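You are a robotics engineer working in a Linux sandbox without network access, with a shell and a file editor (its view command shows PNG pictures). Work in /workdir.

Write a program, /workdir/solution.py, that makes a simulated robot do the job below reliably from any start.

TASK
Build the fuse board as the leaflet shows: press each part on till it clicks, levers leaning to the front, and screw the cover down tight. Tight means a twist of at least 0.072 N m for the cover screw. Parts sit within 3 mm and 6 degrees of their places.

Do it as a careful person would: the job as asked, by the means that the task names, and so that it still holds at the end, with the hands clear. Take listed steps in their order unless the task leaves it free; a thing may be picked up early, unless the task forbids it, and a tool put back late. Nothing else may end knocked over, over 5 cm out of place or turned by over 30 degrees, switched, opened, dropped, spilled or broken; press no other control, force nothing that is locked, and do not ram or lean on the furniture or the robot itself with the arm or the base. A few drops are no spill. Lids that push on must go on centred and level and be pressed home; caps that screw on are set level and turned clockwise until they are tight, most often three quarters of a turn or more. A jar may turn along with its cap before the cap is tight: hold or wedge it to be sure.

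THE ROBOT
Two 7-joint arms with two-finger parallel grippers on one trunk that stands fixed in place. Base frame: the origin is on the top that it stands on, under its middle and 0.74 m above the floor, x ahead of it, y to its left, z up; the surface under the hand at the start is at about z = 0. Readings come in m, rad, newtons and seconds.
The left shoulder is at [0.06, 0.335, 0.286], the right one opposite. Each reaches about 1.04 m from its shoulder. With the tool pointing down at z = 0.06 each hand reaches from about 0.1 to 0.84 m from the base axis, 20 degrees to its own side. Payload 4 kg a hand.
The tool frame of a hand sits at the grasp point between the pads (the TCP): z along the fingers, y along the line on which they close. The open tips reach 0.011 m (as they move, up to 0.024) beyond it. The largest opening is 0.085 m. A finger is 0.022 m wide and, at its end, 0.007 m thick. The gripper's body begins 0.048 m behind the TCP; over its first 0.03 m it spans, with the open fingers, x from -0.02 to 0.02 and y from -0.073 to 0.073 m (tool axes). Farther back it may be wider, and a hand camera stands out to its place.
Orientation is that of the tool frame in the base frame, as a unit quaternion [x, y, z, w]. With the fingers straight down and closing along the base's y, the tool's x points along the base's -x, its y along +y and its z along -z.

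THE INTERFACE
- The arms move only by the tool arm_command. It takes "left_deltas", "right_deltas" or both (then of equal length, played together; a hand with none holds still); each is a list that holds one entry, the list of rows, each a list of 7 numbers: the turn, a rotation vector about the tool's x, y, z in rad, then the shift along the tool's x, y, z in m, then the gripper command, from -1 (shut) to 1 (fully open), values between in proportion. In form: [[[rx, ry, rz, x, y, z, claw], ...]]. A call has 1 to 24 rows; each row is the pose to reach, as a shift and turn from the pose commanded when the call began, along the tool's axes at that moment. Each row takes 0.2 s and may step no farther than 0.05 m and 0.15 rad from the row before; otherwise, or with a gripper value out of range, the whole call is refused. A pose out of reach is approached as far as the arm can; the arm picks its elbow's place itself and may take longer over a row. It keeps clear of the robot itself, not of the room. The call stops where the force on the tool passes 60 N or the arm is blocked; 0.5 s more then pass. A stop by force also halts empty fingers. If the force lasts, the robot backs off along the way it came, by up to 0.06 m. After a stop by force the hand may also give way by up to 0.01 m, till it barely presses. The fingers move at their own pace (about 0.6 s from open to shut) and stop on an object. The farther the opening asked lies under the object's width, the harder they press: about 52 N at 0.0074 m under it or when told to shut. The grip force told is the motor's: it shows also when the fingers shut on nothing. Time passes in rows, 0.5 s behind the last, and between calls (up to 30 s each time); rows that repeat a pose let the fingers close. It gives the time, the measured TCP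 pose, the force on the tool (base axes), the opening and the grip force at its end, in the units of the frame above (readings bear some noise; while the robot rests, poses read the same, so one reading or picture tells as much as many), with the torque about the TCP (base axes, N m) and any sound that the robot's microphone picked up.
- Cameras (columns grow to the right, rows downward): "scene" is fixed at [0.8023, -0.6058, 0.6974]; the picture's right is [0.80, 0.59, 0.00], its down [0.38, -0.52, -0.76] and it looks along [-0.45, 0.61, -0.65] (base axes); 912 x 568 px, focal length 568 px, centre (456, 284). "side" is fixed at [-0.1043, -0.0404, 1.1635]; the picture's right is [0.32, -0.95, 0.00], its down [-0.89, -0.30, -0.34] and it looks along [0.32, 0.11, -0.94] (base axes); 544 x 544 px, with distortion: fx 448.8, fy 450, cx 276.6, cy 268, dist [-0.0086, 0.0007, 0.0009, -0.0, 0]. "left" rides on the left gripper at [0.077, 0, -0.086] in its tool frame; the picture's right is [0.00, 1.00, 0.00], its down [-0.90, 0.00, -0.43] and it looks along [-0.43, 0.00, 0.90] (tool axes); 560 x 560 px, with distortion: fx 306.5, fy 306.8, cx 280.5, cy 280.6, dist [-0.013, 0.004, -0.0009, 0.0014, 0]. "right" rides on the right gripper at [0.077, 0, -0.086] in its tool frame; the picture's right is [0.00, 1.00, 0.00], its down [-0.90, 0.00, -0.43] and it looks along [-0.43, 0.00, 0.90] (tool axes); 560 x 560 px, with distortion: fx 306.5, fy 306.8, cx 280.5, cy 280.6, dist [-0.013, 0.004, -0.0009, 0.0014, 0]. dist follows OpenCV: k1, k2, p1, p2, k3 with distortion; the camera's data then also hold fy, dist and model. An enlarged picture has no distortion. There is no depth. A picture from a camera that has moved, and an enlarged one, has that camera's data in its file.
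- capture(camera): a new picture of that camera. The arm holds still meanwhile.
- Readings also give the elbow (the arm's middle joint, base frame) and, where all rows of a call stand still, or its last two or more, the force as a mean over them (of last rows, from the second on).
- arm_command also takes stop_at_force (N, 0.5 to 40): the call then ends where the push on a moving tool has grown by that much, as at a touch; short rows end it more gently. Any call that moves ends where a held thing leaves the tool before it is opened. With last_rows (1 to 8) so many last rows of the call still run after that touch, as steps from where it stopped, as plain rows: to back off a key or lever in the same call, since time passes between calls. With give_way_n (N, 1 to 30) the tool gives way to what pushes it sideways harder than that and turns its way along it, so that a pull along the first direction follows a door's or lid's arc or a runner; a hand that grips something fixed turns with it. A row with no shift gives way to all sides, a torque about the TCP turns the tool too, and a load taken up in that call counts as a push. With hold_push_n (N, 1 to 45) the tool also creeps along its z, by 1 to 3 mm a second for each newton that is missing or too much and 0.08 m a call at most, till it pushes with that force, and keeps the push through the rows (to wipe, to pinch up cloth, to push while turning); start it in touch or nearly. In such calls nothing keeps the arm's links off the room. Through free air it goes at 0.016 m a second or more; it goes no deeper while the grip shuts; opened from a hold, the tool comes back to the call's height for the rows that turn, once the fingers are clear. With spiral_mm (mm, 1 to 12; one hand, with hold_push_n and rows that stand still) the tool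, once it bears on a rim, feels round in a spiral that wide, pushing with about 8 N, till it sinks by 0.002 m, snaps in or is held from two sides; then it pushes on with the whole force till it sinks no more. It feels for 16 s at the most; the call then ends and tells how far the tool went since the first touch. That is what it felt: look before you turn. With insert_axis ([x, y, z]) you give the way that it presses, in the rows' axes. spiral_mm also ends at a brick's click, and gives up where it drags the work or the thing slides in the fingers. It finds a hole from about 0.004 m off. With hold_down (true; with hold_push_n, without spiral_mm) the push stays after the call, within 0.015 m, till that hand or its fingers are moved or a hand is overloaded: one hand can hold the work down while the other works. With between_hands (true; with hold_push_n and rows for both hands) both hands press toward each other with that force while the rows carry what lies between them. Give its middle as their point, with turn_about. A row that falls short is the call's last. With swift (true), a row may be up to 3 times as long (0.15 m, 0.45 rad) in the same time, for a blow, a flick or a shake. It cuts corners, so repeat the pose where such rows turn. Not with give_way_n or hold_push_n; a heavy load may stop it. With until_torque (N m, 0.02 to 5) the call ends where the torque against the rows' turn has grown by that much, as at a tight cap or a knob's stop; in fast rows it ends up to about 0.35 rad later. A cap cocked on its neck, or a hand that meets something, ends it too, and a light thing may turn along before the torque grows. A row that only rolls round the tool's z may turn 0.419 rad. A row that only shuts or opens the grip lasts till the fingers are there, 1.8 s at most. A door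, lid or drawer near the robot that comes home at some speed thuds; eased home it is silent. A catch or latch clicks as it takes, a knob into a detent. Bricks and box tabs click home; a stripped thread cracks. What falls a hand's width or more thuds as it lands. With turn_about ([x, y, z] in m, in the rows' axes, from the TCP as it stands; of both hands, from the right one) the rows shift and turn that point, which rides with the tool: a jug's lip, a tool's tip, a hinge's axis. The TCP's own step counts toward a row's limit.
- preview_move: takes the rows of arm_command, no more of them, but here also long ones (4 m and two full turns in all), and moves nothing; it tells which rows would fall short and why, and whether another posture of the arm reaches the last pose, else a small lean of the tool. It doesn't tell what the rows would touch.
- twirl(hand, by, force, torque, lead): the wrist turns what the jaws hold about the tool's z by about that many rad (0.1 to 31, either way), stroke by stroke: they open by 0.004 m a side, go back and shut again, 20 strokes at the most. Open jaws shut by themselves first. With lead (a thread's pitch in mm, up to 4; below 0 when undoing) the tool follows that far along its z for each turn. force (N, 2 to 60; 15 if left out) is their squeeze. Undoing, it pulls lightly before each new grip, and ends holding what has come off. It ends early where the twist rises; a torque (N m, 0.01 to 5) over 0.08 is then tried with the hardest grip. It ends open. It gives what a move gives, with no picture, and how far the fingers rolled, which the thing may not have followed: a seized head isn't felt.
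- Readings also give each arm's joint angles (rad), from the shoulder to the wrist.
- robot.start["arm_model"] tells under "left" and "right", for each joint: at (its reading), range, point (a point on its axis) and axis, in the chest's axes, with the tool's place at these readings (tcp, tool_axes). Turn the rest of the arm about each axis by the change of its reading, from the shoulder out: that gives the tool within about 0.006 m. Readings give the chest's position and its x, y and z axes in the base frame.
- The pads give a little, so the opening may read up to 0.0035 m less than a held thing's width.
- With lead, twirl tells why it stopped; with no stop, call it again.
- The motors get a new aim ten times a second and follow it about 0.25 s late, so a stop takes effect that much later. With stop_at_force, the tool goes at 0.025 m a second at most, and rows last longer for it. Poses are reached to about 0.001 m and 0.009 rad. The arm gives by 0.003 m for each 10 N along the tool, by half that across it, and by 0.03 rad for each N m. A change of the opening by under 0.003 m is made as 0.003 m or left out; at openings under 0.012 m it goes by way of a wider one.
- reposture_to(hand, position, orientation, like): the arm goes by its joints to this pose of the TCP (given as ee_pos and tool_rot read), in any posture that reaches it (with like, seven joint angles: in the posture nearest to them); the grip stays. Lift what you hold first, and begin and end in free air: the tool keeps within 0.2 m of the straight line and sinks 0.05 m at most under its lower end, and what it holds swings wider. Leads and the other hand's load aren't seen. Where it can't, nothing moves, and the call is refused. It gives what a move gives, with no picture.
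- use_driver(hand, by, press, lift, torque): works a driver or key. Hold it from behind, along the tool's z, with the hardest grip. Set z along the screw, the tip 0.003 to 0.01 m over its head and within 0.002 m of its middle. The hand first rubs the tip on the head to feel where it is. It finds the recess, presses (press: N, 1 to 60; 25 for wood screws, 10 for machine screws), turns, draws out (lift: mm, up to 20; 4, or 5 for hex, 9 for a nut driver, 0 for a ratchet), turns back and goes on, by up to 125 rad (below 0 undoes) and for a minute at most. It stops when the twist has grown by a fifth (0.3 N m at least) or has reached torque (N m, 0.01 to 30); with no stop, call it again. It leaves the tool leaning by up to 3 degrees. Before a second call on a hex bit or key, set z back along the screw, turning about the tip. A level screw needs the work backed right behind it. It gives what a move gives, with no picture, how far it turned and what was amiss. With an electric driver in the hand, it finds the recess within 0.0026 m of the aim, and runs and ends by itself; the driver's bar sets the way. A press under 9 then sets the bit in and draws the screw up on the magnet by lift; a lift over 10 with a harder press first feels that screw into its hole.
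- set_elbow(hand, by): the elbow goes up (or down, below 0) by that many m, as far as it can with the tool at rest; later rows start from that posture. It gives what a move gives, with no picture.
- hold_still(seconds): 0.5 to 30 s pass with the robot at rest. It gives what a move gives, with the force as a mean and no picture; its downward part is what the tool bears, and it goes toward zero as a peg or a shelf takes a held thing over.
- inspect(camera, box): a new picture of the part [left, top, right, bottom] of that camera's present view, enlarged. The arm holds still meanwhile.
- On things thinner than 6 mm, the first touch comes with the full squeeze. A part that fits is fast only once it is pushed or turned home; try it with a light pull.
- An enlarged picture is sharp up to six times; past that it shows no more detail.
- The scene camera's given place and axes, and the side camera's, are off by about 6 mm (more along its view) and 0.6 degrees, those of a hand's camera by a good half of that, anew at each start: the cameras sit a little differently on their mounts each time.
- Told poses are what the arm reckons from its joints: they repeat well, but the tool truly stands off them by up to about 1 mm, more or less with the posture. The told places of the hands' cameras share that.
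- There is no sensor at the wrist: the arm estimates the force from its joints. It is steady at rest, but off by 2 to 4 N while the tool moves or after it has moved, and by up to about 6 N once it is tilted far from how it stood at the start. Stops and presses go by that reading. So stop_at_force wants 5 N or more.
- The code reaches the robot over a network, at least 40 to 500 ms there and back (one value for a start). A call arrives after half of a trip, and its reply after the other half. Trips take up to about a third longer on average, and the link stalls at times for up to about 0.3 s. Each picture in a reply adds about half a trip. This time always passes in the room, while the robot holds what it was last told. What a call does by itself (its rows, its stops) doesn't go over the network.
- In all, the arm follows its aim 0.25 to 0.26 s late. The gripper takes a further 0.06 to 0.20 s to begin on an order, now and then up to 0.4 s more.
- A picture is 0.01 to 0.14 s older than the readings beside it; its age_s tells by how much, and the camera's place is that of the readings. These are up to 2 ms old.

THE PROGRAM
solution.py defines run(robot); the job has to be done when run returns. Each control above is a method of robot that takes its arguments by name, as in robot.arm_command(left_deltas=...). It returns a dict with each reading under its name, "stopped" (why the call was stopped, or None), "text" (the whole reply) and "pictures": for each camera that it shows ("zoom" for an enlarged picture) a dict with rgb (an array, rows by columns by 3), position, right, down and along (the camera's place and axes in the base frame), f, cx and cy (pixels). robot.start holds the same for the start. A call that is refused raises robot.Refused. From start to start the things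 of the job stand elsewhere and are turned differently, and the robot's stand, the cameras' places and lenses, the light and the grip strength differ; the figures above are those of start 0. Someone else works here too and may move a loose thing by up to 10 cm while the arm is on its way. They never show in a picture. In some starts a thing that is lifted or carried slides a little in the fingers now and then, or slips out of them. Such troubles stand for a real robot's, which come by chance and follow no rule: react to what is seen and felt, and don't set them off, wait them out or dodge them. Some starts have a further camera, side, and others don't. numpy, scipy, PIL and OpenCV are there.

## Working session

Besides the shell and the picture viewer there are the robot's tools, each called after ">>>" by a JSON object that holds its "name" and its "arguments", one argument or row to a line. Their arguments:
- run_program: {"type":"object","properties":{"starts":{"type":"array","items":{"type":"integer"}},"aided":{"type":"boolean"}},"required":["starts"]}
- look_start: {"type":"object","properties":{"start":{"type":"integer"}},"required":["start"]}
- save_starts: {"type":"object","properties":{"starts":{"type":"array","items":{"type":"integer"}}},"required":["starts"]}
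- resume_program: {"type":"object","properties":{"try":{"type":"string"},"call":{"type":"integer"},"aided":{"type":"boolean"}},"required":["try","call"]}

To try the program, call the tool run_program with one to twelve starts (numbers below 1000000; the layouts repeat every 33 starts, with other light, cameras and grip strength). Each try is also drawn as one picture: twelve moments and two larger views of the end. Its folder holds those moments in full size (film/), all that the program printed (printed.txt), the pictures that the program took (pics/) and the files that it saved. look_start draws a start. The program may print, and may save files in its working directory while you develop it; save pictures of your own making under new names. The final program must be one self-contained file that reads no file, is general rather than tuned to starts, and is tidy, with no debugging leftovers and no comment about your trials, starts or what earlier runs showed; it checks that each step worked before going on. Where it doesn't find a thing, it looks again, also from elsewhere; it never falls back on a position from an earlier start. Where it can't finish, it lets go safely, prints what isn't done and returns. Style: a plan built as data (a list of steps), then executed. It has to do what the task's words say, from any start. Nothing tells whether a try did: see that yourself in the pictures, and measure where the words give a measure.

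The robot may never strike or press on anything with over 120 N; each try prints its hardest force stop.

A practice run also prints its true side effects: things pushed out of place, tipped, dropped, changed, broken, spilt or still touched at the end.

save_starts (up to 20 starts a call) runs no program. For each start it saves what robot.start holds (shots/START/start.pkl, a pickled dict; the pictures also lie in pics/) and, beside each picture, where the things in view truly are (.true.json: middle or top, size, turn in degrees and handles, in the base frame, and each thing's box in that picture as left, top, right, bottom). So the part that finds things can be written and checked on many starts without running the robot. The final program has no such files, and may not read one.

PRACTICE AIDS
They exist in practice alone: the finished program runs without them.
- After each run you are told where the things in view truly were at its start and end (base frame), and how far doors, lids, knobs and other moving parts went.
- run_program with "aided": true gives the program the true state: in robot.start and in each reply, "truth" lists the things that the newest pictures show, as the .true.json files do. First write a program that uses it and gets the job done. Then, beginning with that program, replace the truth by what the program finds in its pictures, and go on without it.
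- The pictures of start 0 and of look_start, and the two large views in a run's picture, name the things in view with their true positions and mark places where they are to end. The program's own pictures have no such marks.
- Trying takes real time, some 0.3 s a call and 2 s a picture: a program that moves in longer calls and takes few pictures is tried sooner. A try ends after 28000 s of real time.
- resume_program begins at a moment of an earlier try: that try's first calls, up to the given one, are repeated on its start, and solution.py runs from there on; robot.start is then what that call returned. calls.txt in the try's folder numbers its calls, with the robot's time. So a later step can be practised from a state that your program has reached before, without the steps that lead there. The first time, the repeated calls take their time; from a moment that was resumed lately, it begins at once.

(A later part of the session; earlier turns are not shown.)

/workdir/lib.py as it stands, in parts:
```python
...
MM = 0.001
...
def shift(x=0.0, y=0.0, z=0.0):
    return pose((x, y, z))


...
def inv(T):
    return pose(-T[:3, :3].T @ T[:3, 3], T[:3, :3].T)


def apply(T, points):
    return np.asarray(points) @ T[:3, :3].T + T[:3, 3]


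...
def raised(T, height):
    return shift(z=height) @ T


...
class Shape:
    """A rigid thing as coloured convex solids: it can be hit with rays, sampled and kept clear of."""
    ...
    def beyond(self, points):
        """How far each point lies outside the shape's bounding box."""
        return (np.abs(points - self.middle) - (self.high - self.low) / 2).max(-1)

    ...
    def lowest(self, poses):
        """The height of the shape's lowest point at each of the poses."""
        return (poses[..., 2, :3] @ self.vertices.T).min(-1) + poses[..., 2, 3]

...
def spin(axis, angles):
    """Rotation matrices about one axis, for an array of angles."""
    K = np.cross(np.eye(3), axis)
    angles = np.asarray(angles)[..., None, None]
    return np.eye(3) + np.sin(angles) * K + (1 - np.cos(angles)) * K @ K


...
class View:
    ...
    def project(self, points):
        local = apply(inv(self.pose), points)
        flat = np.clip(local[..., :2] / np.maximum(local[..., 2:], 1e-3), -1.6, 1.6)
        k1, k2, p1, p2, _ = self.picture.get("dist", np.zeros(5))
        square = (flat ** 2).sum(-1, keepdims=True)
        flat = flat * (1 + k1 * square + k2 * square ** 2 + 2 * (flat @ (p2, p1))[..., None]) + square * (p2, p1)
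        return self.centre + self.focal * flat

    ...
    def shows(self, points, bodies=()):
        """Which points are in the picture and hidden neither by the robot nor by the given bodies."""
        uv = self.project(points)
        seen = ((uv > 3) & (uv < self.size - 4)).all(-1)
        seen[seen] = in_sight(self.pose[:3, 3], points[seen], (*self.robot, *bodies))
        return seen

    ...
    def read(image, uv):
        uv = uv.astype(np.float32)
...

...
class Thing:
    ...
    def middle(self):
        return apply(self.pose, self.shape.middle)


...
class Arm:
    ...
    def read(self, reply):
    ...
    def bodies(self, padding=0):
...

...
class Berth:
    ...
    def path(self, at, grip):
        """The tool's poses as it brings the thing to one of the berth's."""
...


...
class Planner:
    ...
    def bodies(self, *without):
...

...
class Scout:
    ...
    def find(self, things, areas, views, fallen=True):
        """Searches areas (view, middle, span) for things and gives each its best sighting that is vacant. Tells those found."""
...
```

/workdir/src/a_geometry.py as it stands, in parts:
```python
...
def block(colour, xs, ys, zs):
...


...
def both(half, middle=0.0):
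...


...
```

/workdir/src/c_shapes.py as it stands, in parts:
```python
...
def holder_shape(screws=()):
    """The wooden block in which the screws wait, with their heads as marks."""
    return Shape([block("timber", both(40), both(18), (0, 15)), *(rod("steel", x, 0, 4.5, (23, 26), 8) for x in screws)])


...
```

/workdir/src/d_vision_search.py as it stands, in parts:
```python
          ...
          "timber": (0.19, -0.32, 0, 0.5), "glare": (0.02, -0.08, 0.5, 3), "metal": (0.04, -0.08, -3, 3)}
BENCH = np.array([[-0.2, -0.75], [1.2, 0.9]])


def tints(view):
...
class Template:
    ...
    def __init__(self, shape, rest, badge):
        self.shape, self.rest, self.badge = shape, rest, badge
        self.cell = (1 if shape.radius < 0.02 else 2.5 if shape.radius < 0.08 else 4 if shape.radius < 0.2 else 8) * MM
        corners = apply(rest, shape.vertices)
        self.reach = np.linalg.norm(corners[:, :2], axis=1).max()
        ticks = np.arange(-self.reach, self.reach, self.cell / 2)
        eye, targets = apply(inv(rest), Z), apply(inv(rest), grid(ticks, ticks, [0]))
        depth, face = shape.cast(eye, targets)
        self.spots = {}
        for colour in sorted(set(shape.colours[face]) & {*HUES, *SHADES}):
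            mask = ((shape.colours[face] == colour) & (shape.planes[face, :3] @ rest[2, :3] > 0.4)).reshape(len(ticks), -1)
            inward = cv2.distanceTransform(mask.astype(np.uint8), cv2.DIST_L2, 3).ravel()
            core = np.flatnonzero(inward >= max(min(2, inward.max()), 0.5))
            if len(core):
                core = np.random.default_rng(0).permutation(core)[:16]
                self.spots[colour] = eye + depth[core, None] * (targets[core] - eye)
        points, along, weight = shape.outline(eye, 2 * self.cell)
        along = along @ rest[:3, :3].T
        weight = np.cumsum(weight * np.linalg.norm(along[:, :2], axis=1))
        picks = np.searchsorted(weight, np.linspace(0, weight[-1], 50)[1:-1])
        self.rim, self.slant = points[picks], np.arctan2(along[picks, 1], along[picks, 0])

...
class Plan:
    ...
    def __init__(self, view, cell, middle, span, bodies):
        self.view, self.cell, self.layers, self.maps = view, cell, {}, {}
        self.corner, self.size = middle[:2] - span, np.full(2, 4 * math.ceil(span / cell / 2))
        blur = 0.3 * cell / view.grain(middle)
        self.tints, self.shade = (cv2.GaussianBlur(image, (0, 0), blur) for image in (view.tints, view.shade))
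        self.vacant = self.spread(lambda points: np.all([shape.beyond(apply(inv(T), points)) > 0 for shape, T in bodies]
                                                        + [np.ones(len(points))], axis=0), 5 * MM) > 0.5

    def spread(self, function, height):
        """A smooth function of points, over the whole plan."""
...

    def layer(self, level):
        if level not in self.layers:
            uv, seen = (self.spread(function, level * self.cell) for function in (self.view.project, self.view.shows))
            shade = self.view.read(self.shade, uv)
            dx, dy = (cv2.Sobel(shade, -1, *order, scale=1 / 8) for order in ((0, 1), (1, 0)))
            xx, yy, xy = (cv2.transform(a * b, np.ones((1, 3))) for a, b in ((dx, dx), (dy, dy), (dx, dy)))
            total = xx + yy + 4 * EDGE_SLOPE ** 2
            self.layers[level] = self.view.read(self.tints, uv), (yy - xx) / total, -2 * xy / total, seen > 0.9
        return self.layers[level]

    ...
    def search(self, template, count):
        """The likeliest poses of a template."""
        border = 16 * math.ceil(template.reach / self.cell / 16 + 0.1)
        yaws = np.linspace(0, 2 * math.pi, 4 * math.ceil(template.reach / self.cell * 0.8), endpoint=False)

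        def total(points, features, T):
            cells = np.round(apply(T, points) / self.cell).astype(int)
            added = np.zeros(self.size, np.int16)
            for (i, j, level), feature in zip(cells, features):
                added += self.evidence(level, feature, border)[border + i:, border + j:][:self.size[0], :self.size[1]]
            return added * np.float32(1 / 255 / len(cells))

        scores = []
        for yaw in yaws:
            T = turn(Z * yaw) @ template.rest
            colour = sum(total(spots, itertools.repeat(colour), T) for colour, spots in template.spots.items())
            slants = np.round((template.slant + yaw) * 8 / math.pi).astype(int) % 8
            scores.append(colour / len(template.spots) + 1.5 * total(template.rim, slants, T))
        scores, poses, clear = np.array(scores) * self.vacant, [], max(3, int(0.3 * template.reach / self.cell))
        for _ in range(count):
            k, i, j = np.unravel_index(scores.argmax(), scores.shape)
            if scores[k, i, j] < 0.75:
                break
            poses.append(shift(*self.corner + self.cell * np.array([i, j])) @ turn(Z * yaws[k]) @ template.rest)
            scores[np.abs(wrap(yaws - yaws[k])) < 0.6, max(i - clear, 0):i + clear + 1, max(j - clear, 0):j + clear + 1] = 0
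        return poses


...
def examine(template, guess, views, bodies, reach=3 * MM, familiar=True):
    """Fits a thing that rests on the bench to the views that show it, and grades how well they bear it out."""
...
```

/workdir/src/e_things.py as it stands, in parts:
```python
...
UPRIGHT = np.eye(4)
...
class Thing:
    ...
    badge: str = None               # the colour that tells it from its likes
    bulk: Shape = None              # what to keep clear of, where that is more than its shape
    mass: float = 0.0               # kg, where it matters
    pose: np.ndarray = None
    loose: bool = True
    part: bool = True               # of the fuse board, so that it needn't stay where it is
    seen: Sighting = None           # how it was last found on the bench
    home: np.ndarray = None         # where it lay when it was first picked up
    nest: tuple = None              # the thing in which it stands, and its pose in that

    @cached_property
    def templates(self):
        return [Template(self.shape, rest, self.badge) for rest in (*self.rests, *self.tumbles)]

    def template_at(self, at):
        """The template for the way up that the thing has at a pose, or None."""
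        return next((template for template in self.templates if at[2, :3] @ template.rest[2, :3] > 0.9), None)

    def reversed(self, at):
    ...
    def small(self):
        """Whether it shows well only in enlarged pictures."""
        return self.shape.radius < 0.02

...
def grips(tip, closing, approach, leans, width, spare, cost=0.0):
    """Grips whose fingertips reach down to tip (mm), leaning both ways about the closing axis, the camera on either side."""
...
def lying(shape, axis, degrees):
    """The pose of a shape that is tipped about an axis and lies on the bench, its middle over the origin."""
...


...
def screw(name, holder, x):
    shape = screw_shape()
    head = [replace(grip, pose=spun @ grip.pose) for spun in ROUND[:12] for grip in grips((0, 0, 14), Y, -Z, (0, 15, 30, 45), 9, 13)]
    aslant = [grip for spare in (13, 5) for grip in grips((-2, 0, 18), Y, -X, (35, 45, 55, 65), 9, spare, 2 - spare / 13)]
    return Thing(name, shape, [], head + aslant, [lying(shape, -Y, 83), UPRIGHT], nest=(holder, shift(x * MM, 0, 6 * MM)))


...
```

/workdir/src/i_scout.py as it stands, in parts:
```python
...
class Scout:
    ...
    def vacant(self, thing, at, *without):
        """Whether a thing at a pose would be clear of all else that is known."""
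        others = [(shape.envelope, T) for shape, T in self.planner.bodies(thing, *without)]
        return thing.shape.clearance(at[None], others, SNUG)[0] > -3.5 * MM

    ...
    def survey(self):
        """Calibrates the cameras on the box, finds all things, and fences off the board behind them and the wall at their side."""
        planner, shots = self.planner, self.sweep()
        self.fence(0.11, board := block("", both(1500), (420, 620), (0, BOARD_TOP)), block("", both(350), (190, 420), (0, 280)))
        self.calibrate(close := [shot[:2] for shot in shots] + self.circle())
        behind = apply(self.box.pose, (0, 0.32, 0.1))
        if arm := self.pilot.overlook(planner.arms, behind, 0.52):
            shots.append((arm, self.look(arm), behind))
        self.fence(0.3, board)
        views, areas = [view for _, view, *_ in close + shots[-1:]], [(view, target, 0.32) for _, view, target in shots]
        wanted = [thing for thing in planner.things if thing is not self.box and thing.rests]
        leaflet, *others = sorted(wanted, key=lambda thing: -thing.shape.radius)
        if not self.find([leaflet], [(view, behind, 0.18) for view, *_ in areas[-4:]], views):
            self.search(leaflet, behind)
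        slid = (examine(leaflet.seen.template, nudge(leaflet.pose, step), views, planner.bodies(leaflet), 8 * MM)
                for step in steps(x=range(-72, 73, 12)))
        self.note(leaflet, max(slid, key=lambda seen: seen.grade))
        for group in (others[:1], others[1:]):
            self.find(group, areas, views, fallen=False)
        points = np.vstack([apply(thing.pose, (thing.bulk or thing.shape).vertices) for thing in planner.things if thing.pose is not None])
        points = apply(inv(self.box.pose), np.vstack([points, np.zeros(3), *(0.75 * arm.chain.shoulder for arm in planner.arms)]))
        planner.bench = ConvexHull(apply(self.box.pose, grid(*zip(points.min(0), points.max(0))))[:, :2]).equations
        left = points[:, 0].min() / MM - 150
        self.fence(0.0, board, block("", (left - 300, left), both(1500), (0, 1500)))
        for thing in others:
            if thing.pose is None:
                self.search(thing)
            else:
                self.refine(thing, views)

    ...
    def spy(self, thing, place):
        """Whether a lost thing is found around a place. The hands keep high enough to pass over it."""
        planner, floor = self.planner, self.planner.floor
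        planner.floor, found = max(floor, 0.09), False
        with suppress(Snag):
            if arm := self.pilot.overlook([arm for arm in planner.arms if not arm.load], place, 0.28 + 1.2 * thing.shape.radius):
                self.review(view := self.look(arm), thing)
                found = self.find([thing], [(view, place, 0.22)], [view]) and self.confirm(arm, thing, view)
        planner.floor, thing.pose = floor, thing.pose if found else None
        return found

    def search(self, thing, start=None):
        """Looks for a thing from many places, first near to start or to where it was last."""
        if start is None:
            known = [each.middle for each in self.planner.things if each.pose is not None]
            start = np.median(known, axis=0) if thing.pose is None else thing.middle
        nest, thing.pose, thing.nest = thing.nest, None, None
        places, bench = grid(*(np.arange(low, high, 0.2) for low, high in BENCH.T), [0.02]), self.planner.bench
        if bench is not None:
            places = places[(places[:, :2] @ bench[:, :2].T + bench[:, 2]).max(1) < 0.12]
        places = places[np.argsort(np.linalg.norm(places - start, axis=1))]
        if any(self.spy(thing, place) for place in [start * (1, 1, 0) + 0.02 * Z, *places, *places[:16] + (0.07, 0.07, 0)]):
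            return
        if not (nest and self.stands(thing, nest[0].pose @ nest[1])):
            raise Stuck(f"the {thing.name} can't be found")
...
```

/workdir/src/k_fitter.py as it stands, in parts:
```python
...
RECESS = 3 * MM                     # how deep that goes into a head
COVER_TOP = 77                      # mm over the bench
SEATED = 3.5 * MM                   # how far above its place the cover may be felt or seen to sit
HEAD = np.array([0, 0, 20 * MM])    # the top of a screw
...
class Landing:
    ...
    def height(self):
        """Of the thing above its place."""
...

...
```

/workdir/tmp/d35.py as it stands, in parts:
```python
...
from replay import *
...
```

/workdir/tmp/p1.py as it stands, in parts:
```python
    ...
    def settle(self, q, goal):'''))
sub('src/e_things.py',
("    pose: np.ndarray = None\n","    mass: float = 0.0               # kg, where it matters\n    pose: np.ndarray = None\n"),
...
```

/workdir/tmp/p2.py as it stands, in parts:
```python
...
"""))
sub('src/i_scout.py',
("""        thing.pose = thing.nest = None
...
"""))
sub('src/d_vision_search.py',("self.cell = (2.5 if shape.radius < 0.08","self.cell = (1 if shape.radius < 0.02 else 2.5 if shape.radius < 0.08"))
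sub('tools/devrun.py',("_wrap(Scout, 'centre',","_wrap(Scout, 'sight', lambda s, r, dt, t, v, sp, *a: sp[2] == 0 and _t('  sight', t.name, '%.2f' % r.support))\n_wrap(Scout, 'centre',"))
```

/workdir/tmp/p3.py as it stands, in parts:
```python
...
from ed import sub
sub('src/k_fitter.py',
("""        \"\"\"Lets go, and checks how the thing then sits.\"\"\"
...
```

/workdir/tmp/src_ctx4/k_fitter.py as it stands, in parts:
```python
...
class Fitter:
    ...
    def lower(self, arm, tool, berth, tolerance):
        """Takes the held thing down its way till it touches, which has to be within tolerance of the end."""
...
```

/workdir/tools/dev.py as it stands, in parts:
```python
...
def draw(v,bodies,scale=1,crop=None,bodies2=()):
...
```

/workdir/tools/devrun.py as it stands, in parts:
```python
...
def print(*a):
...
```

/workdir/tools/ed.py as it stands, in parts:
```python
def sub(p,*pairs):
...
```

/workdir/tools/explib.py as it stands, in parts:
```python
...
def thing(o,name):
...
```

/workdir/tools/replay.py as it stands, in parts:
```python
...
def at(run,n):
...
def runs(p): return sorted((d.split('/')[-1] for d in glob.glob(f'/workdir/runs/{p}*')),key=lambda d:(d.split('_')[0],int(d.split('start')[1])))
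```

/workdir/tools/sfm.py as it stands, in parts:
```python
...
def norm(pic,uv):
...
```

```bash
cd /workdir && cat src/h_pilot.py; sed -n 60,216p src/a_geometry.py
```

```text
# ---------------------------------------------------------------- moving about

ALL_ROUND = np.arange(12) * 30 * DEG
WATCH_DISTANCE = 0.28


def sight_lines(tilt, count):
    """Directions all round that are tilt degrees off the vertical."""
    return spin(Z, np.arange(count) * 2 * math.pi / count) @ spin(Y, tilt * DEG) @ -Z


def eye_pose(eye, target, heading):
    """The tool pose from which the hand's camera, on the side of heading, sees target well clear of the fingers."""
    ahead = unit(np.subtract(target, eye))
    side = unit(np.cross(ahead, (math.cos(heading), math.sin(heading), 0)))
    return pose(eye, np.column_stack([np.cross(side, ahead), side, ahead])) @ turn(Y * 8 * DEG) @ pose(-CAMERA)


class Pilot:
    """Takes the arms along planned routes, one at a time."""

    def __init__(self, planner):
        self.planner = planner
        self.trails = {arm: [] for arm in planner.arms}

    def drive(self, arm, goal, then=()):
        """Tells whether there was a route."""
        if (rows := self.planner.route(arm, goal, then)) is None:
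            return False
        if len(rows) > 6:
            self.trails[arm] = [*rows[-2::-1], arm.pose]
        arm.run(rows)
        return True

    def retrace(self, arm):
        """Backs out of a tight place by the way that the arm came."""
        trail, self.trails[arm] = self.trails[arm], []
        if trail and gap(arm.pose, trail[0])[0] < 0.05:
            arm.run([*line(arm.pose, trail[0], 0.02), *trail])

    def park(self, arm):
        """Takes an arm up and aside, and straightens out its joints if they have wound up."""
        goal = arm.chain.tool(arm.parked)
        if gap(arm.pose, goal)[0] > 0.02 and not self.drive(arm, goal):
            self.retrace(arm)
            if not self.drive(arm, goal):
                arm.rise(max(goal[2, 3] - 0.04 - arm.pose[2, 3], 0))
        if np.abs(arm.q - arm.parked).max() > 0.7 and arm.pose[2, 3] > goal[2, 3] - 0.1:
            arm.reposture(goal, arm.parked)

    def travel(self, arm, goal, then=(), alone=True):
        """Brings the tool to goal, the other arm out of the way first. Tells whether there was a route."""
        arm.errand = goal
        if alone:
            self.park(self.planner.other(arm))
        if self.drive(arm, goal, then):
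            return True
        self.park(arm)
        if not (arrived := self.drive(arm, goal, then)):
            arm.shunned.append((goal, math.inf))
        return arrived

    def aim(self, arms, target, distance, sights, headings=ALL_ROUND, busy=()):
        """Brings one of the arms' cameras to see target along the best of the (direction, cost). Gives that arm, or None."""
        planner, bodies = self.planner, self.planner.bodies() + list(busy)
        tools = np.array([eye_pose(target - distance * sight, target, heading) for sight, _ in sights for heading in headings])
        roomy = planner.room(gripper_shape(FULL_OPENING), tools, bodies, 0.03) >= 0.03
        tools, costs = tools[roomy], np.repeat([cost for _, cost in sights], len(headings))[roomy]
        ranks = sorted((cost, i, k) for i, arm in enumerate(arms) for cost, k in planner.ranked(arm, tools, costs))
        reachable = ((arms[i], tools[k]) for _, i, k in ranks[:150] if planner.reaches(arms[i], tools[k:k + 1], busy=busy))
        return next((arm for arm, tool in itertools.islice(reachable, 3) if self.travel(arm, tool, alone=not busy)), None)

    def overlook(self, arms, target, distance, headings=ALL_ROUND):
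        """The same, from above."""
        sights = [(-Z, 0.0)] + [(sight, tilt / 40) for tilt in (20, 40) for sight in sight_lines(tilt, 8)]
        return self.aim(arms, target, distance, sights, headings)

    def watch(self, worker, at, marks):
        """Brings the idle arm's camera to see points on the worker's load at a pose, from where the worker's own can't judge them."""
        tool, target = at @ worker.grip.pose, marks.mean(0)
        along = worker.chain.follow(worker.q, line(worker.pose, tool, 0.02))
        down = [(gripper_shape(worker.grip.width + SLACK), tool), *worker.links(worker.q if along is None else along[-1], PADDING)]
        own, bodies = unit(target - apply(tool, CAMERA)), self.planner.bodies(worker.load) + down
        sights = [(sight, 5 * (1 - in_sight(target - WATCH_DISTANCE * sight, marks, bodies).mean())
                   + 2 * (sight @ tool[:3, 0]) ** 2 + 2 * (sight @ own) ** 2) for tilt in (35, 50, 65) for sight in sight_lines(tilt, 16)]
        helper = self.planner.other(worker)
        helper.claw = FULL_OPENING
        return self.aim([helper], target, WATCH_DISTANCE, sights, busy=[*worker.bodies(PADDING), *down, (worker.load.shape, at)])


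def nudge(T, step):
    """T shifted by step[:3] and turned by step[3:], along its own axes."""
    return T @ pose(step[:3]) @ turn(step[3:])


def gap(A, B):
    """The distance and the angle between two poses."""
    D = inv(A) @ B
    return np.linalg.norm(D[:3, 3]), np.linalg.norm(rotvec(D))


def between(A, B, share):
    return pose(A[:3, 3] + share * (B[:3, 3] - A[:3, 3]), (A @ turn(share * rotvec(inv(A) @ B)))[:3, :3])


def line(A, B, step, twist=0.1):
    """Evenly spaced poses from A to B, without A."""
    count = max(1, math.ceil(max(np.divide(gap(A, B), (step, twist))) - 1e-6))
    return np.array([between(A, B, (i + 1) / count) for i in range(count)])


def raised(T, height):
    return shift(z=height) @ T


def yaw_of(T):
    return math.atan2(T[1, 0], T[0, 0])


def grid(*axes):
    return np.stack(np.meshgrid(*axes, indexing="ij"), -1).reshape(-1, len(axes))


# ---------------------------------------------------------------- shapes made of convex solids

def block(colour, xs, ys, zs):
    return colour, grid(xs, ys, zs) * MM


def hull(colour, *solids):
    return colour, np.vstack([points for _, points in solids])


def prism(colour, xs, profile):
    return colour, np.array([(x, y, z) for x in xs for y, z in profile]) * MM


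def rod(colour, x, y, radii, zs, sides=16):
    """A round solid about z with one radius, or with one for each height."""
    angles = (np.arange(sides) + 0.5) * 2 * math.pi / sides
    rings = zip(np.broadcast_to(radii, len(zs)), zs)
    return colour, np.array([(x + r * math.cos(a), y + r * math.sin(a), z) for r, z in rings for a in angles]) * MM


def both(half, middle=0.0):
    return middle - half, middle + half


class Shape:
    """A rigid thing as coloured convex solids: it can be hit with rays, sampled and kept clear of."""

    def __init__(self, solids):
        self.vertices = np.vstack([points for _, points in solids])
        planes, owners, edges, base = [], [], [], 0
        for index, (_, points) in enumerate(solids):
            shell = ConvexHull(points)
            _, first, face = np.unique(np.round(shell.equations, 5) + 0.0, axis=0, return_index=True, return_inverse=True)
            planes.append(shell.equations[first])
            owners += [index] * len(first)
            for a, (corners, neighbours) in enumerate(zip(shell.simplices, shell.neighbors)):
                edges += [np.delete(corners, k) + base for k, b in enumerate(neighbours) if face[a] < face[b]]
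            base += len(points)
        self.planes, self.edges = np.vstack(planes), np.array(edges)
        self.owner = np.array(owners)
        self.starts = np.searchsorted(self.owner, np.arange(len(solids)))
        self.colours = np.array([solids[i][0] for i in owners] + ["none"])
        self.low, self.high = self.vertices.min(0), self.vertices.max(0)
        self.middle = (self.low + self.high) / 2
        self.radius = np.linalg.norm(self.vertices - self.middle, axis=1).max()

    def distance(self, points):
        """A lower bound for how far each point is from the shape; below zero inside it."""
        heights = points.astype(np.float32) @ self.planes[:, :3].T.astype(np.float32) + self.planes[:, 3].astype(np.float32)
        return np.maximum.reduceat(heights, self.starts, axis=1).min(1)

    def beyond(self, points):
        """How far each point lies outside the shape's bounding box."""
        return (np.abs(points - self.middle) - (self.high - self.low) / 2).max(-1)

    @cached_property
    def envelope(self):
        """The shape with its hollows filled."""
        return Shape([("", self.vertices[ConvexHull(self.vertices).vertices])])

    @cached_property
    def skin(self):
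        """The corners, and points along the edges."""
        a, b = self.vertices[self.edges].transpose(1, 0, 2)
        counts = np.sqrt(np.linalg.norm(b - a, axis=1) / MM).astype(int)
        inner = [np.linspace(p, q, count + 1)[1:-1] for p, q, count in zip(a, b, counts) if count > 1]
        return np.vstack([self.vertices, *inner])

    def clearance(self, poses, bodies, limit):
        """For each of the shape's poses, how far it is from the nearest of the bodies; limit where that is farther."""
        gaps = np.full(len(poses), limit)
        for other, T in bodies:
            local = np.linalg.inv(T) @ poses
            near = np.flatnonzero(other.beyond(local[:, :3, :3] @ self.middle + local[:, :3, 3]) < self.radius + limit)
            if len(near):
                R, p = local[near, :3, :3], local[near, None, :3, 3]
                for shape, points in ((other, self.skin @ R.transpose(0, 2, 1) + p), (self, (other.vertices - p) @ R)):
                    if (close := shape.beyond(points) < limit).any():
                        np.minimum.at(gaps, near[close.nonzero()[0]], shape.distance(points[close]))
        return gaps

    def lowest(self, poses):
        """The height of the shape's lowest point at each of the poses."""
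        return (poses[..., 2, :3] @ self.vertices.T).min(-1) + poses[..., 2, 3]

    def cast(self, eye, targets):
        """First hits of the rays from eye through targets: depth (1 at the target) and face (-1 for a miss)."""
        depths, faces = np.full(len(targets), np.inf), np.full(len(targets), -1)
        near = np.linalg.norm(np.cross(unit(targets - eye), self.middle - eye), axis=1) < self.radius
        if near.any():
            rate = ((targets[near] - eye) @ self.planes[:, :3].T).astype(np.float32)
            rate[np.abs(rate) < 1e-9] = 1e-9
            t = -(self.planes[:, :3] @ eye + self.planes[:, 3]).astype(np.float32) / rate
            entries = np.where(rate < 0, t, -np.inf)
            enter = np.maximum.reduceat(entries, self.starts, axis=1)
            leave = np.minimum.reduceat(np.where(rate > 0, t, np.inf), self.starts, axis=1)
            enter[(enter > leave) | (enter < 0)] = np.inf
            depths[near] = enter.min(1)
            faces[near] = np.where(self.owner == enter.argmin(1)[:, None], entries, -np.inf).argmax(1)
        return depths, np.where(np.isfinite(depths), faces, -1)

    def edge_points(self, spacing):
        """Points along all edges, and the direction of the edge at each."""
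        a, b = self.vertices[self.edges].transpose(1, 0, 2)
        length = np.linalg.norm(b - a, axis=1)
        count = np.where(length < 0.8 * MM, 0, np.ceil(length / spacing)).astype(int)
        edge = np.repeat(np.arange(len(count)), count)
        share = (np.arange(len(edge)) - np.repeat(np.cumsum(count) - count, count) + 0.5) / count[edge]
        return a[edge] + share[:, None] * (b - a)[edge], unit(b - a)[edge], (length / np.maximum(count, 1))[edge] / spacing

    def outline(self, eye, spacing):
        """The edge points that show from eye, their directions, and how much of an edge each one stands for."""
        points, along, weight = self.edge_points(spacing)
        reach = np.linalg.norm(points - eye, axis=1)
        aside = unit(np.cross(points - eye, along)) * 0.1 * MM
        (near, one), (far, two) = self.cast(eye, points + aside), self.cast(eye, points - aside)
        seen = ((1 - np.maximum(near, far)) * reach < 0.5 * MM) & ((np.minimum(near, far) - 1) * reach < 3 * MM)
        bend = np.einsum("ij,ij->i", self.planes[one, :3], self.planes[two, :3])
        step = np.abs(np.minimum(near, 9) - np.minimum(far, 9)) * reach > 3 * MM
        seen &= step | (bend < 0.7) | (self.colours[one] != self.colours[two])
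        return points[seen], along[seen], weight[seen]
```

```bash
cd /workdir && python tmp/d35.py && for r in 1 2 3 7 10 16; do echo == $r; grep -n "INJECTED" runs/053_start$r/trace.txt; done; python - <<'E'
import sys; sys.path.insert(0,'/workdir/tools')
from replay import *
f,arm,v,T=at('053_start1',60)
print([k for k in T]); print([ (k,T[k]) for k in T if 'screw' in k.lower() or 'block' in k.lower()])
E
```

```text
== 1
76:[60 183s] ##   INJECTED drop of left screw
124:[93 264s] ##   INJECTED drop of right screw
== 2
73:[57 167s] ##   INJECTED drop of left screw
== 3
73:[57 163s] ##   INJECTED drop of left screw
== 7
76:[60 175s] ##   INJECTED drop of left screw
244:[178 468s] ##   INJECTED drop of right screw
== 10
77:[61 180s] ##   INJECTED drop of left screw
== 16
77:[58 156s] ##   INJECTED drop of left screw
228:[163 407s] ##   INJECTED drop of right screw
['fuse board cover', 'blank module', 'green breaker', 'yellow breaker', 'grey breaker', 'blue breaker', 'purple breaker', 'earth leakage trip', 'surge module', 'main isolator', 'busbar', 'green terminal bar', 'blue terminal bar', 'cover screw', 'green screwdriver', 'leaflet']
[('cover screw', {'name': 'cover screw', 'centre': [0.224, 0.294, 0.018], 'size': [0.009, 0.009, 0.02], 'yaw': -129.0, 'tilt': 81, 'foot_top_z': [0.011, 0.026]}), ('green screwdriver', {'name': 'green screwdriver', 'centre': [0.505, 0.018, 0.015], 'size': [0.204, 0.034, 0.031], 'yaw': -94.0, 'tilt': 0, 'foot_top_z': [0.0, 0.031], 'handles': [[0.509, 0.074, 0.015]]})]
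```

View /workdir/tmp/o.png

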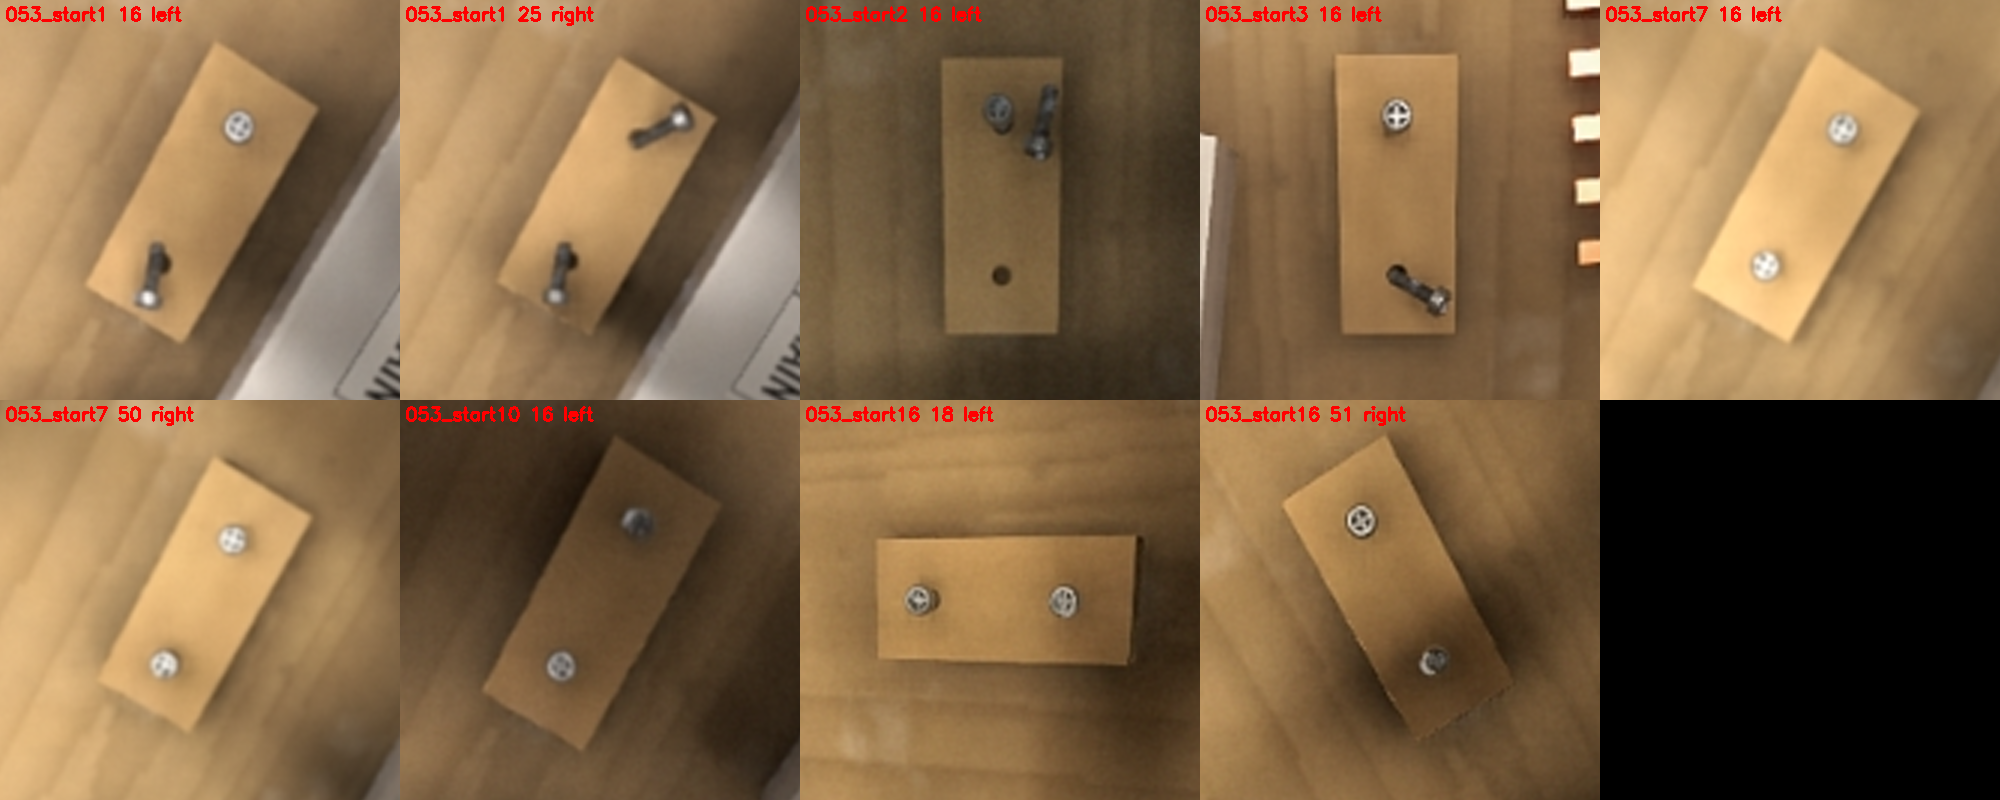

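```bash
cd /workdir && cp -r src tmp/src_ctx15 && cat src/f_arm.py && cat tools/build.py tools/ed.py && grep -c "find.*screw:0" runs/053_*/trace.txt && sed -n 76,100p runs/053_start1/trace.txt
```

```text
# ---------------------------------------------------------------- one arm of the robot

ROW_SHIFT, ROW_TURN = 0.042, 0.13
CALL_SHIFT, CALL_TURN = 0.45, 1.5   # beyond these, the rows of one call get too inexact
PARKED = np.array([12 * DEG, 0.25, 0, 1.0, 0, 1.3, 0])
PADDING = 12                        # mm round an arm's links, out of which the robot keeps its other arm
GIVE = 0.3 * MM                     # how far the arm gives for each newton


class Snag(Exception):
    """Something went otherwise than planned; the step can be taken up again from how things now stand."""


class Stuck(Exception):
    """The job can't be finished."""


class Arm:
    def __init__(self, robot, side):
        self.robot, self.side = robot, side
        start = robot.start
        self.chain = Chain(start["arm_model"][side], pose(start["chest position"], np.array(start["chest axes"]).T))
        self.shapes = {padding: link_shapes(self.chain, padding) for padding in (0, PADDING)}
        self.outward = np.sign(self.chain.shoulder[1])
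        self.parked = PARKED * self.chain.signs * np.where(np.arange(7) == 0, self.outward, 1)
        self.mount = np.zeros(6)
        self.load = self.grip = None
        self.errand, self.shunned = None, []    # where it was last sent; and (pose, cost) where that went wrong
        self.claw, self.heard = FULL_OPENING, ""
        self.read(start)
        self.lens = start["pictures"][side]
        axes = np.column_stack([self.lens[name] for name in ("right", "down", "along")])
        self.camera = inv(self.pose) @ pose(self.lens["position"], Rotation.from_matrix(axes).as_matrix())

    def read(self, reply):
        self.pose = pose(reply[self.side + "_ee_pos"], Rotation.from_quat(reply[self.side + "_tool_rot"]).as_matrix())
        self.q = np.array(reply[self.side + "_joint angles"])
        self.force, self.torque = np.array(reply[self.side + "_ft_force"]), np.array(reply[self.side + "_wrist_torque"])
        self.opening, self.squeeze = reply[self.side + "_opening"] / MM, reply[self.side + "_gripper_force"]
        self.heard += str(reply.get("heard") or "")
        if self.load:
            self.load.pose = self.pose @ inv(self.grip.pose)
        return reply

    def call(self, control, **arguments):
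        try:
            return self.read(getattr(self.robot, control)(**arguments))
        except self.robot.Refused as refusal:
            raise Snag(f"{control} was refused: {refusal}") from refusal

    def hold(self, thing, grip):
        self.load, self.grip = thing, grip
        if thing:
            thing.pose = self.pose @ inv(grip.pose)

    @property
    def pads(self):
        """The tool's frame, moved to where the pads hold."""
        return self.pose @ shift(z=(fingertip(self.grip.width) - 8) * MM)

    def grips(self, grip):
        """Whether the fingers press on something that is as wide as a grip."""
        return self.squeeze > 8 and -4.5 < self.opening - grip.width < 3

    def links(self, q, padding=0):
        """The arm's links as bodies, for one posture or for many."""
        frames = self.chain.links(q)
        return list(zip(self.shapes[padding], (np.eye(4), *(frames[..., joint, :, :] for joint in (1, 3, 5)))))

    def bodies(self, padding=0):
        return [(gripper_shape(round(np.clip(self.opening, 0, FULL_OPENING))), self.pose), *self.links(self.q, padding)]

    def step(self, steps, **options):
        """One call, with a row for each step from the present aim. Tells why it was stopped on the way, if it was."""
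        rows = np.array([[*rotvec(step), *step[:3, 3], 2 * self.claw / FULL_OPENING - 1] for step in steps])
        return self.call("arm_command", **{self.side + "_deltas": [rows.tolist()]}, **options)["stopped"]

    def play(self, poses, **options):
        """The same through any number of poses."""
        stopped, poses = None, list(poses)
        while poses and not stopped:
            poses[:1] = line(self.pose, poses[0], ROW_SHIFT + 3 * MM, ROW_TURN + 0.008)
            near = list(itertools.takewhile(lambda T: np.all(np.less(gap(self.pose, T), (CALL_SHIFT, CALL_TURN))), poses[:24]))
            stopped = self.step(inv(self.pose) @ np.array(near), **options)
            if not stopped and np.any(np.greater(gap(self.pose, near[-1]), (0.02, 0.1))):
                stopped = "it fell short"
            poses = poses[len(near):]
        return stopped

    def run(self, poses):
        """A move through free air, which has to arrive."""
        for rows in (poses, poses[-1:]):
            if stopped := self.play(rows):
                raise Snag(f"the {self.side} arm was stopped: {stopped}")
            if np.all(np.less(gap(self.pose, poses[-1]), (4 * MM, 0.04))):
                return
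        raise Snag(f"the {self.side} arm fell short")

    def trim(self, goal):
        """Works off what the joints' friction leaves of a move, unless something is in the way."""
        resting = self.force
        for _ in range(4):
            if np.abs(self.pose - goal)[:2, 3].max() > 0.35 * MM and np.linalg.norm(self.force - resting) < 5:
                self.play([goal])

    def go(self, goal, step=0.025):
        self.run(line(self.pose, goal, step))

    def feel(self, goal, force, step=4 * MM):
        """Moves toward goal slowly. Tells whether the tool met something on the way."""
        return bool(self.play(line(self.pose, goal, step), stop_at_force=force))

    def bear(self, push, resting, place=None):
        """Shifts the aim so that the force on the tool, over what it read at rest, comes nearer to a push straight down on a place."""
        stray = 0 if place is None else (self.pose[:3, 3] - place) * (1, 1, 0)
        self.play([pose((self.force - resting - push * Z) * GIVE - 0.7 * stray) @ self.pose])

    def ease(self, resting):
        """Lets a downward push go, without leaving the place."""
        for _ in range(6):
            if self.force[2] - resting[2] > 4:
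                self.bear(0, resting)

    def seek(self, force, width):
        """Presses straight down, and feels round in a spiral where it doesn't sink."""
        self.play([self.pose] * 2, hold_push_n=force, spiral_mm=width, insert_axis=(-self.pose[2, :3]).tolist())

    def roll(self, angle, **options):
        """Turns the load clockwise about its own z, as seen from above."""
        angles = np.linspace(0, angle, math.ceil(abs(angle) / 0.14) + 1)[1:]
        return self.step([inv(self.grip.pose) @ turn(-Z * each) @ self.grip.pose for each in angles], **options)

    def rise(self, height):
        """Goes straight up, also from where it presses on something."""
        self.play(line(self.pose, raised(self.pose, height), 0.015))

    def set_claw(self, opening):
        self.claw = min(opening, FULL_OPENING)
        self.play([self.pose] * 2)

    def reposture(self, goal, posture):
        self.call("reposture_to", hand=self.side, position=goal[:3, 3].tolist(), like=posture.tolist(),
                  orientation=Rotation.from_matrix(goal[:3, :3]).as_quat().tolist())

    def picture(self, point=None, span=0.0):
        """A new picture of the hand's camera: whole, or enlarged to a span on each side of a point."""
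        if point is None:
            return self.robot.capture(camera=self.side)["pictures"][self.side]
        whole = View(self.lens, self.pose @ self.camera, self.mount)
        half = np.clip(span / whole.grain(point), whole.size / 12, whole.size / 2)
        middle = np.clip(whole.project(point), half, whole.size - half)
        return self.robot.inspect(camera=self.side, box=[round(v) for v in (*middle - half, *middle + half)])["pictures"]["zoom"]
import glob,sys
src=''.join(open(f).read() for f in sorted(glob.glob('/workdir/src/*.py')))
open('/workdir/lib.py','w').write(src)
if len(sys.argv)>1: open('/workdir/solution.py','w').write(src+''.join(open(f).read() for f in sys.argv[1:] if f!='final'))
def sub(p,*pairs):
    p='/workdir/'+p; s=open(p).read()
    for a,b in pairs:
        assert s.count(a)==1,(p,a,s.count(a)); s=s.replace(a,b)
    open(p,'w').write(s)
runs/053_start1/trace.txt:14
runs/053_start10/trace.txt:41
runs/053_start16/trace.txt:23
runs/053_start2/trace.txt:49
runs/053_start3/trace.txt:28
runs/053_start7/trace.txt:19
[60 183s] ##   INJECTED drop of left screw
[61 184s]   l mv 2  [622.8 448.7 536.7] F [-0.9 -0.1 -0.3] op 85.3 g 0.1
[62 185s]   r mv 2  [225.7 297.7 104.2] F [ 1.  -1.5 -0.8] op 0.0 g 44.6
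[63 187s]   r mv 2  [225.7 297.7 104.2] F [ 1.2 -1.3 -0.9] op 85.3 g 0.1
[64 190s]   r mv 12  [255.5 245.6 208.5] F [ 2.5 -0.3 -1.6] op 85.3 g 0.0 q [ 1.   0.8 -0.5  1.1  0.3  1.2  0.8]
[65 191s]   r mv 2  [257.7 241.4 216.7] F [ 0.5 -1.6 -2.1] op 85.3 g 0.0
[66 191s]   look right 16
[66 191s]   find 0.7s left screw:0.41@[437.9 159.    3.6]
[67 191s]   look right 17
[67 191s]   find 0.1s left screw:NONE
[68 195s]   r mv 6  [255.8 218.5 216.9] F [ 2.4  0.5 -0.5] op 85.3 g 0.2
[69 195s]   look right 18
[69 195s]   find 0.7s left screw:0.58@[410.1 247.5   3.6]
[70 195s]   look right 19
[70 195s]   find 0.1s left screw:NONE
[71 199s]   r mv 11  [ 439.5 -115.9  376.2] F [ 1.3 -2.7  1.8] op 85.3 g 0.0 q [ 0.1  0.  -0.3  1.7 -0.1  1.   0.9]
[72 202s]   r mv 12  [ 623.6 -446.4  534.9] F [ 0.7 -0.1  1.8] op 85.3 g 0.2 q [-0.2  0.3  0.   1.  -0.   1.3  0. ]
[73 206s]   l mv 12  [284.1 500.9 280.5] F [ 0.4 -0.9 -0.3] op 85.3 g 0.0 q [-0.7 -0.   0.2  2.  -0.2  1.2  2.2]
[74 207s]   l mv 4  [200.  514.1 217.3] F [ 0.  -0.4 -0.2] op 85.3 g 0.1
[75 207s]   look left 20
[75 207s]   find 0.6s left screw:NONE
[76 211s]   l mv 11  [323.6 460.8 222.8] F [ 0.2 -0.6 -0.1] op 85.3 g 0.0 q [-0.4  0.2  0.1  2.   0.   1.1  0.6]
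[77 214s]   l mv 11  [415.4 318.6 221.4] F [-0.2  0.5 -1.2] op 85.3 g 0.0 q [ 0.2  0.3  0.1  1.8  0.   1.1 -1.3]
[78 216s]   l mv 8  [432.9 194.8 216.8] F [-0.2 -0.3  0.3] op 85.3 g 0.1 q [ 0.6  0.4  0.2  1.7  0.   1.2 -2.5]
[79 216s]   look left 21
```

```bash
cd /workdir && cat > tmp/ed15a.py <<'E'
import sys; sys.path.insert(0,'tools')
from ed import sub
sub('src/d_vision_search.py',
("""        self.shape, self.rest, self.badge = shape, rest, badge
        self.cell = (1 if shape.radius < 0.02 else""","""        self.shape, self.rest, self.badge, self.floor = shape, rest, badge, round(shape.lowest(rest), 3)
        self.cell = (1 if shape.radius < SMALL else"""),
("""BENCH = np.array([[-0.2, -0.75], [1.2, 0.9]])
""","""BENCH = np.array([[-0.2, -0.75], [1.2, 0.9]])
SMALL = 0.02                        # the radius under which a thing shows well only in enlarged pictures
"""),
("""        self.view, self.cell, self.layers, self.maps = view, cell, {}, {}
""","""        self.view, self.cell, self.bodies, self.layers, self.maps, self.floors = view, cell, bodies, {}, {}, {}
"""),
("""        self.vacant = self.spread(lambda points: np.all([shape.beyond(apply(inv(T), points)) > 0 for shape, T in bodies]
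                                                        + [np.ones(len(points))], axis=0), 5 * MM) > 0.5
""",""),
("""    def layer(self, level):
""","""    def free(self, measure, height):
        \"\"\"Where the plan lies outside all bodies at a height.\"\"\"
        return self.spread(lambda points: np.all([measure(shape, apply(inv(T), points)) > 0 for shape, T in self.bodies]
                                                 + [np.ones(len(points))], axis=0), height) > 0.5

    def vacant(self, floor):
        \"\"\"Where a thing may lie at a height: on the open bench, or on top of something.\"\"\"
        if floor not in self.floors:
            self.floors[floor] = self.free(Shape.beyond, 5 * MM) if floor < 2 * MM else \\
                self.free(Shape.distance, floor + 4 * MM) & ~self.free(Shape.distance, floor - 1.5 * MM)
        return self.floors[floor]

    def layer(self, level):
"""),
("""        border = 16 * math.ceil(template.reach / self.cell / 16 + 0.1)
""","""        if not (vacant := self.vacant(template.floor)).any():
            return []
        border = 16 * math.ceil(template.reach / self.cell / 16 + 0.1)
"""),
("np.array(scores) * self.vacant, []","np.array(scores) * vacant, []"))
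sub('src/e_things.py',
("return self.shape.radius < 0.02","return self.shape.radius < SMALL"),
("""        \"\"\"Whether it shows well only in enlarged pictures.\"\"\"
""",""),
("""        \"\"\"The template for the way up that the thing has at a pose, or None.\"\"\"
        return next((template for template in self.templates if at[2, :3] @ template.rest[2, :3] > 0.9), None)
""","""        \"\"\"The template for the way up and the height that the thing has at a pose, or None.\"\"\"
        alike = (template for template in self.templates if at[2, :3] @ template.rest[2, :3] > 0.9)
        return min(alike, key=lambda template: abs(at[2, 3] - template.rest[2, 3]), default=None)
"""),
("""    nest: tuple = None              # the thing in which it stands, and its pose in that
""","""    nest: tuple = None              # the thing in which it stands, and its pose in that
    sockets: tuple = ()             # poses in which it stands if it falls into a hole
"""),
("""    aslant = [grip for spare in (13, 5) for grip in grips((-2, 0, 18), Y, -X, (35, 45, 55, 65), 9, spare, 2 - spare / 13)]
    return Thing(name, shape, [], head + aslant, [lying(shape, -Y, 83), UPRIGHT], nest=(holder, shift(x * MM, 0, 6 * MM)))
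""","""    aslant = [grip for spare in (13, 5) for grip in grips((-3, 0, 18), Y, -X, (0, 25, 45, 55, 65), 9, spare, 2 - spare / 13)]
    endwise = grips((-2, 0, 11), Z, -X, (0, 25), 20, 8, 3)
    rest, *tumbles = (raised(lying(shape, -Y, 83), height * MM) for height in (0, HOLDER_TOP, COVER_TOP))
    return Thing(name, shape, [rest], head + aslant + endwise, [*tumbles, UPRIGHT], nest=(holder, shift(x * MM, 0, 6 * MM)))
"""))
sub('src/k_fitter.py',("COVER_TOP = 77                      # mm over the bench\n",""))
E
python tmp/ed15a.py && sed -n 1,22p src/c_shapes.py
```

```text
# ---------------------------------------------------------------- the shapes of the things, in mm

PITCH = 18
RAIL_Y = -10
SCREW_X = 123
HOLDER_X = 22
TRAY_X, TRAY_Y = 58, 66
SLOTS = {"dark": (-90, 1), "green": (-72, 1), "yellow": (-54, 1), "grey": (-36, 1), "blue": (-18, 1),
         "purple": (0, 1), "black": (27, 2), "orange": (54, 1), "red": (81, 2)}


def box_shape():
    """The open box: x to the right, y to the back, the origin on the bench between the two screw posts."""
    solids = [block("grey", both(140), both(95), (0, 5)), block("", both(105), both(17.4, RAIL_Y), (14, 15))]
    for k, tray in ((-1, "green"), (1, "blue")):
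        x = k * TRAY_X
        solids += [block("", both(140), (k * 95, k * 92), (0, 46.3)), block("", (k * 140, k * 137), both(95), (0, 46.3)),
                   hull("dark", block("", (k * 100, k * 107), both(17.4, RAIL_Y), (5, 29)),
                        block("", (k * 101.3, k * 107), both(17.4, RAIL_Y), (5, 31))),
                   block("dark", both(47.7, x), both(11.7, TRAY_Y), (0, 30.5)),
```

```bash
cd /workdir && cat > tmp/ed15b.py <<'E'
import sys; sys.path.insert(0,'tools')
from ed import sub
sub('src/c_shapes.py',("HOLDER_X = 22\n","HOLDER_X, HOLDER_TOP = 22, 15\nCOVER_TOP = 77                      # when it is on the box\n"),
('block("timber", both(40), both(18), (0, 15))','block("timber", both(40), both(18), (0, HOLDER_TOP))'))
sub('src/d_vision_search.py',
("""        return found


class Plan:""","""        return found

    def alone(self, T, view):
        \"\"\"How well it stands out from plain ground all round it, from 0 to 1.\"\"\"
        reach = np.abs(apply(self.rest, self.shape.vertices)).max(0) + 4 * MM
        ring = apply(T @ inv(self.rest), spin(Z, np.arange(32) * math.pi / 16) @ X * reach + self.floor * Z)
        ring, spots = ring[view.shows(ring, [(self.shape, T)])], apply(T, np.vstack([*self.spots.values()]))
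        if len(ring) < 16:
            return 0.0
        ground, own = (view.read(view.tints, view.project(points)[None])[0] for points in (ring, spots))
        ground, own = (np.linalg.norm((tint - np.median(ground, axis=0)) / (0.08, 0.08, 0.4), axis=1) for tint in (ground, own))
        return (ground < 1).mean(), (own > 1).mean()


class Plan:"""))
sub('src/i_scout.py',
("others = [(shape.envelope, T) for","others = [(shape if thing.small else shape.envelope, T) for"),
("wanted = [thing for thing in planner.things if thing is not self.box and thing.rests]","wanted = [thing for thing in planner.things if thing is not self.box and not thing.nest]"))
E
python tmp/ed15b.py && python tools/build.py && grep -n "def spin" -A6 src/a_geometry.py && cat > tmp/d36.py <<'E'
import sys,re; sys.path.insert(0,'/workdir/tools')
from replay import *
import time
out=[]
for run in runs('053'):
    L=open(f'runs/{run}/trace.txt').read().split('\n'); n=None; cnt=0
    for i,l in enumerate(L):
        if ' look ' in l: n=int(l.split()[-1])
        m=re.search(r'find \S+ (left|right) screw:(0\.\d+)@\[(.*)\]',l) or re.search(r'find \S+ (left|right) screw:(NONE)()',l)
        if not m or n is None: continue
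        f,arm,v,T=at(run,n); s=f.things[m[1]+' screw']; zoom=v.focal[0]>400
        H=f.things['screw holder']
        if m[2]=='NONE' and (zoom or not v.shows(H.middle[None])[0]): continue
        cnt+=1
        if cnt>22: break
        s.pose=None; s.nest=None; bodies=f.planner.bodies(s)
        places=[np.array(m[3].split(),float)/1000] if m[3] else []
        if not zoom and v.shows(H.middle[None])[0]: places.append(H.middle)
        for p in places:
            P=Plan(v,0.001,p,0.025 if p is not H.middle else 0.06,bodies)
            for k,t in enumerate(s.templates):
                for g in P.search(t,4):
                    if f.scout.vacant(s,g):
                        seen=examine(t,g,[v],bodies,0.002,False)
                        if seen.grade>0.33:
                            a=t.alone(seen.pose,v)
                            im=draw(v,[],1,(apply(seen.pose,s.shape.middle),24 if not zoom else 140)); im=cv2.resize(im,(120,120))
                            out.append((run,n,zoom,k,seen.grade,a,im))
pickle.dump(out,open('tmp/d36.pkl','wb')); print(len(out))
E
grep -n "def draw" -A14 tools/dev.py; time python tmp/d36.py
```

```text
21:def draw(v,bodies,scale=1,crop=None,bodies2=()):
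22-    im=cv2.resize(v.picture['rgb'][:,:,::-1].copy(),None,fx=scale,fy=scale,interpolation=cv2.INTER_CUBIC)
23-    for bs,col in ((bodies,(255,0,255)),(bodies2,(255,255,0))):
24-      for S,T in bs:
25-        P=S.outline(apply(inv(T),v.pose[:3,3]),max(0.0005,v.grain(apply(T,S.middle))*3/scale))[0]
26-        if not len(P): continue
27-        for u,w in (v.project(apply(T,P))+0.5)*scale-0.5:
28-            if abs(u)<5000 and abs(w)<5000: cv2.circle(im,(int(u*16),int(w*16)),8,col,-1,cv2.LINE_AA,4)
29-    if crop is not None:
30-        P,h=crop;u,w=((v.project(np.asarray(P))+0.5)*scale).astype(int);im=cv2.copyMakeBorder(im,h,h,h,h,0)
31-        u=int(np.clip(u,0,560*scale));w=int(np.clip(w,0,560*scale));im=im[w:w+2*h,u:u+2*h].copy()
32-    return im
33-def xyz(T): return np.r_[T[:3,3]*1000,yaw_of(T)/DEG]
34-def truebox(s):
35-    c=np.mean(list(truth(s)['cover screw']),0);return shift(c[0],c[1])@turn(Z*(-90*DEG if s not in(16,22) else math.pi))@shift(.235,.09)
python3.13: can't open file '/workdir/tmp/d36.py': [Errno 2] No such file or directory

real	0m0.015s
user	0m0.008s
sys	0m0.007s
```

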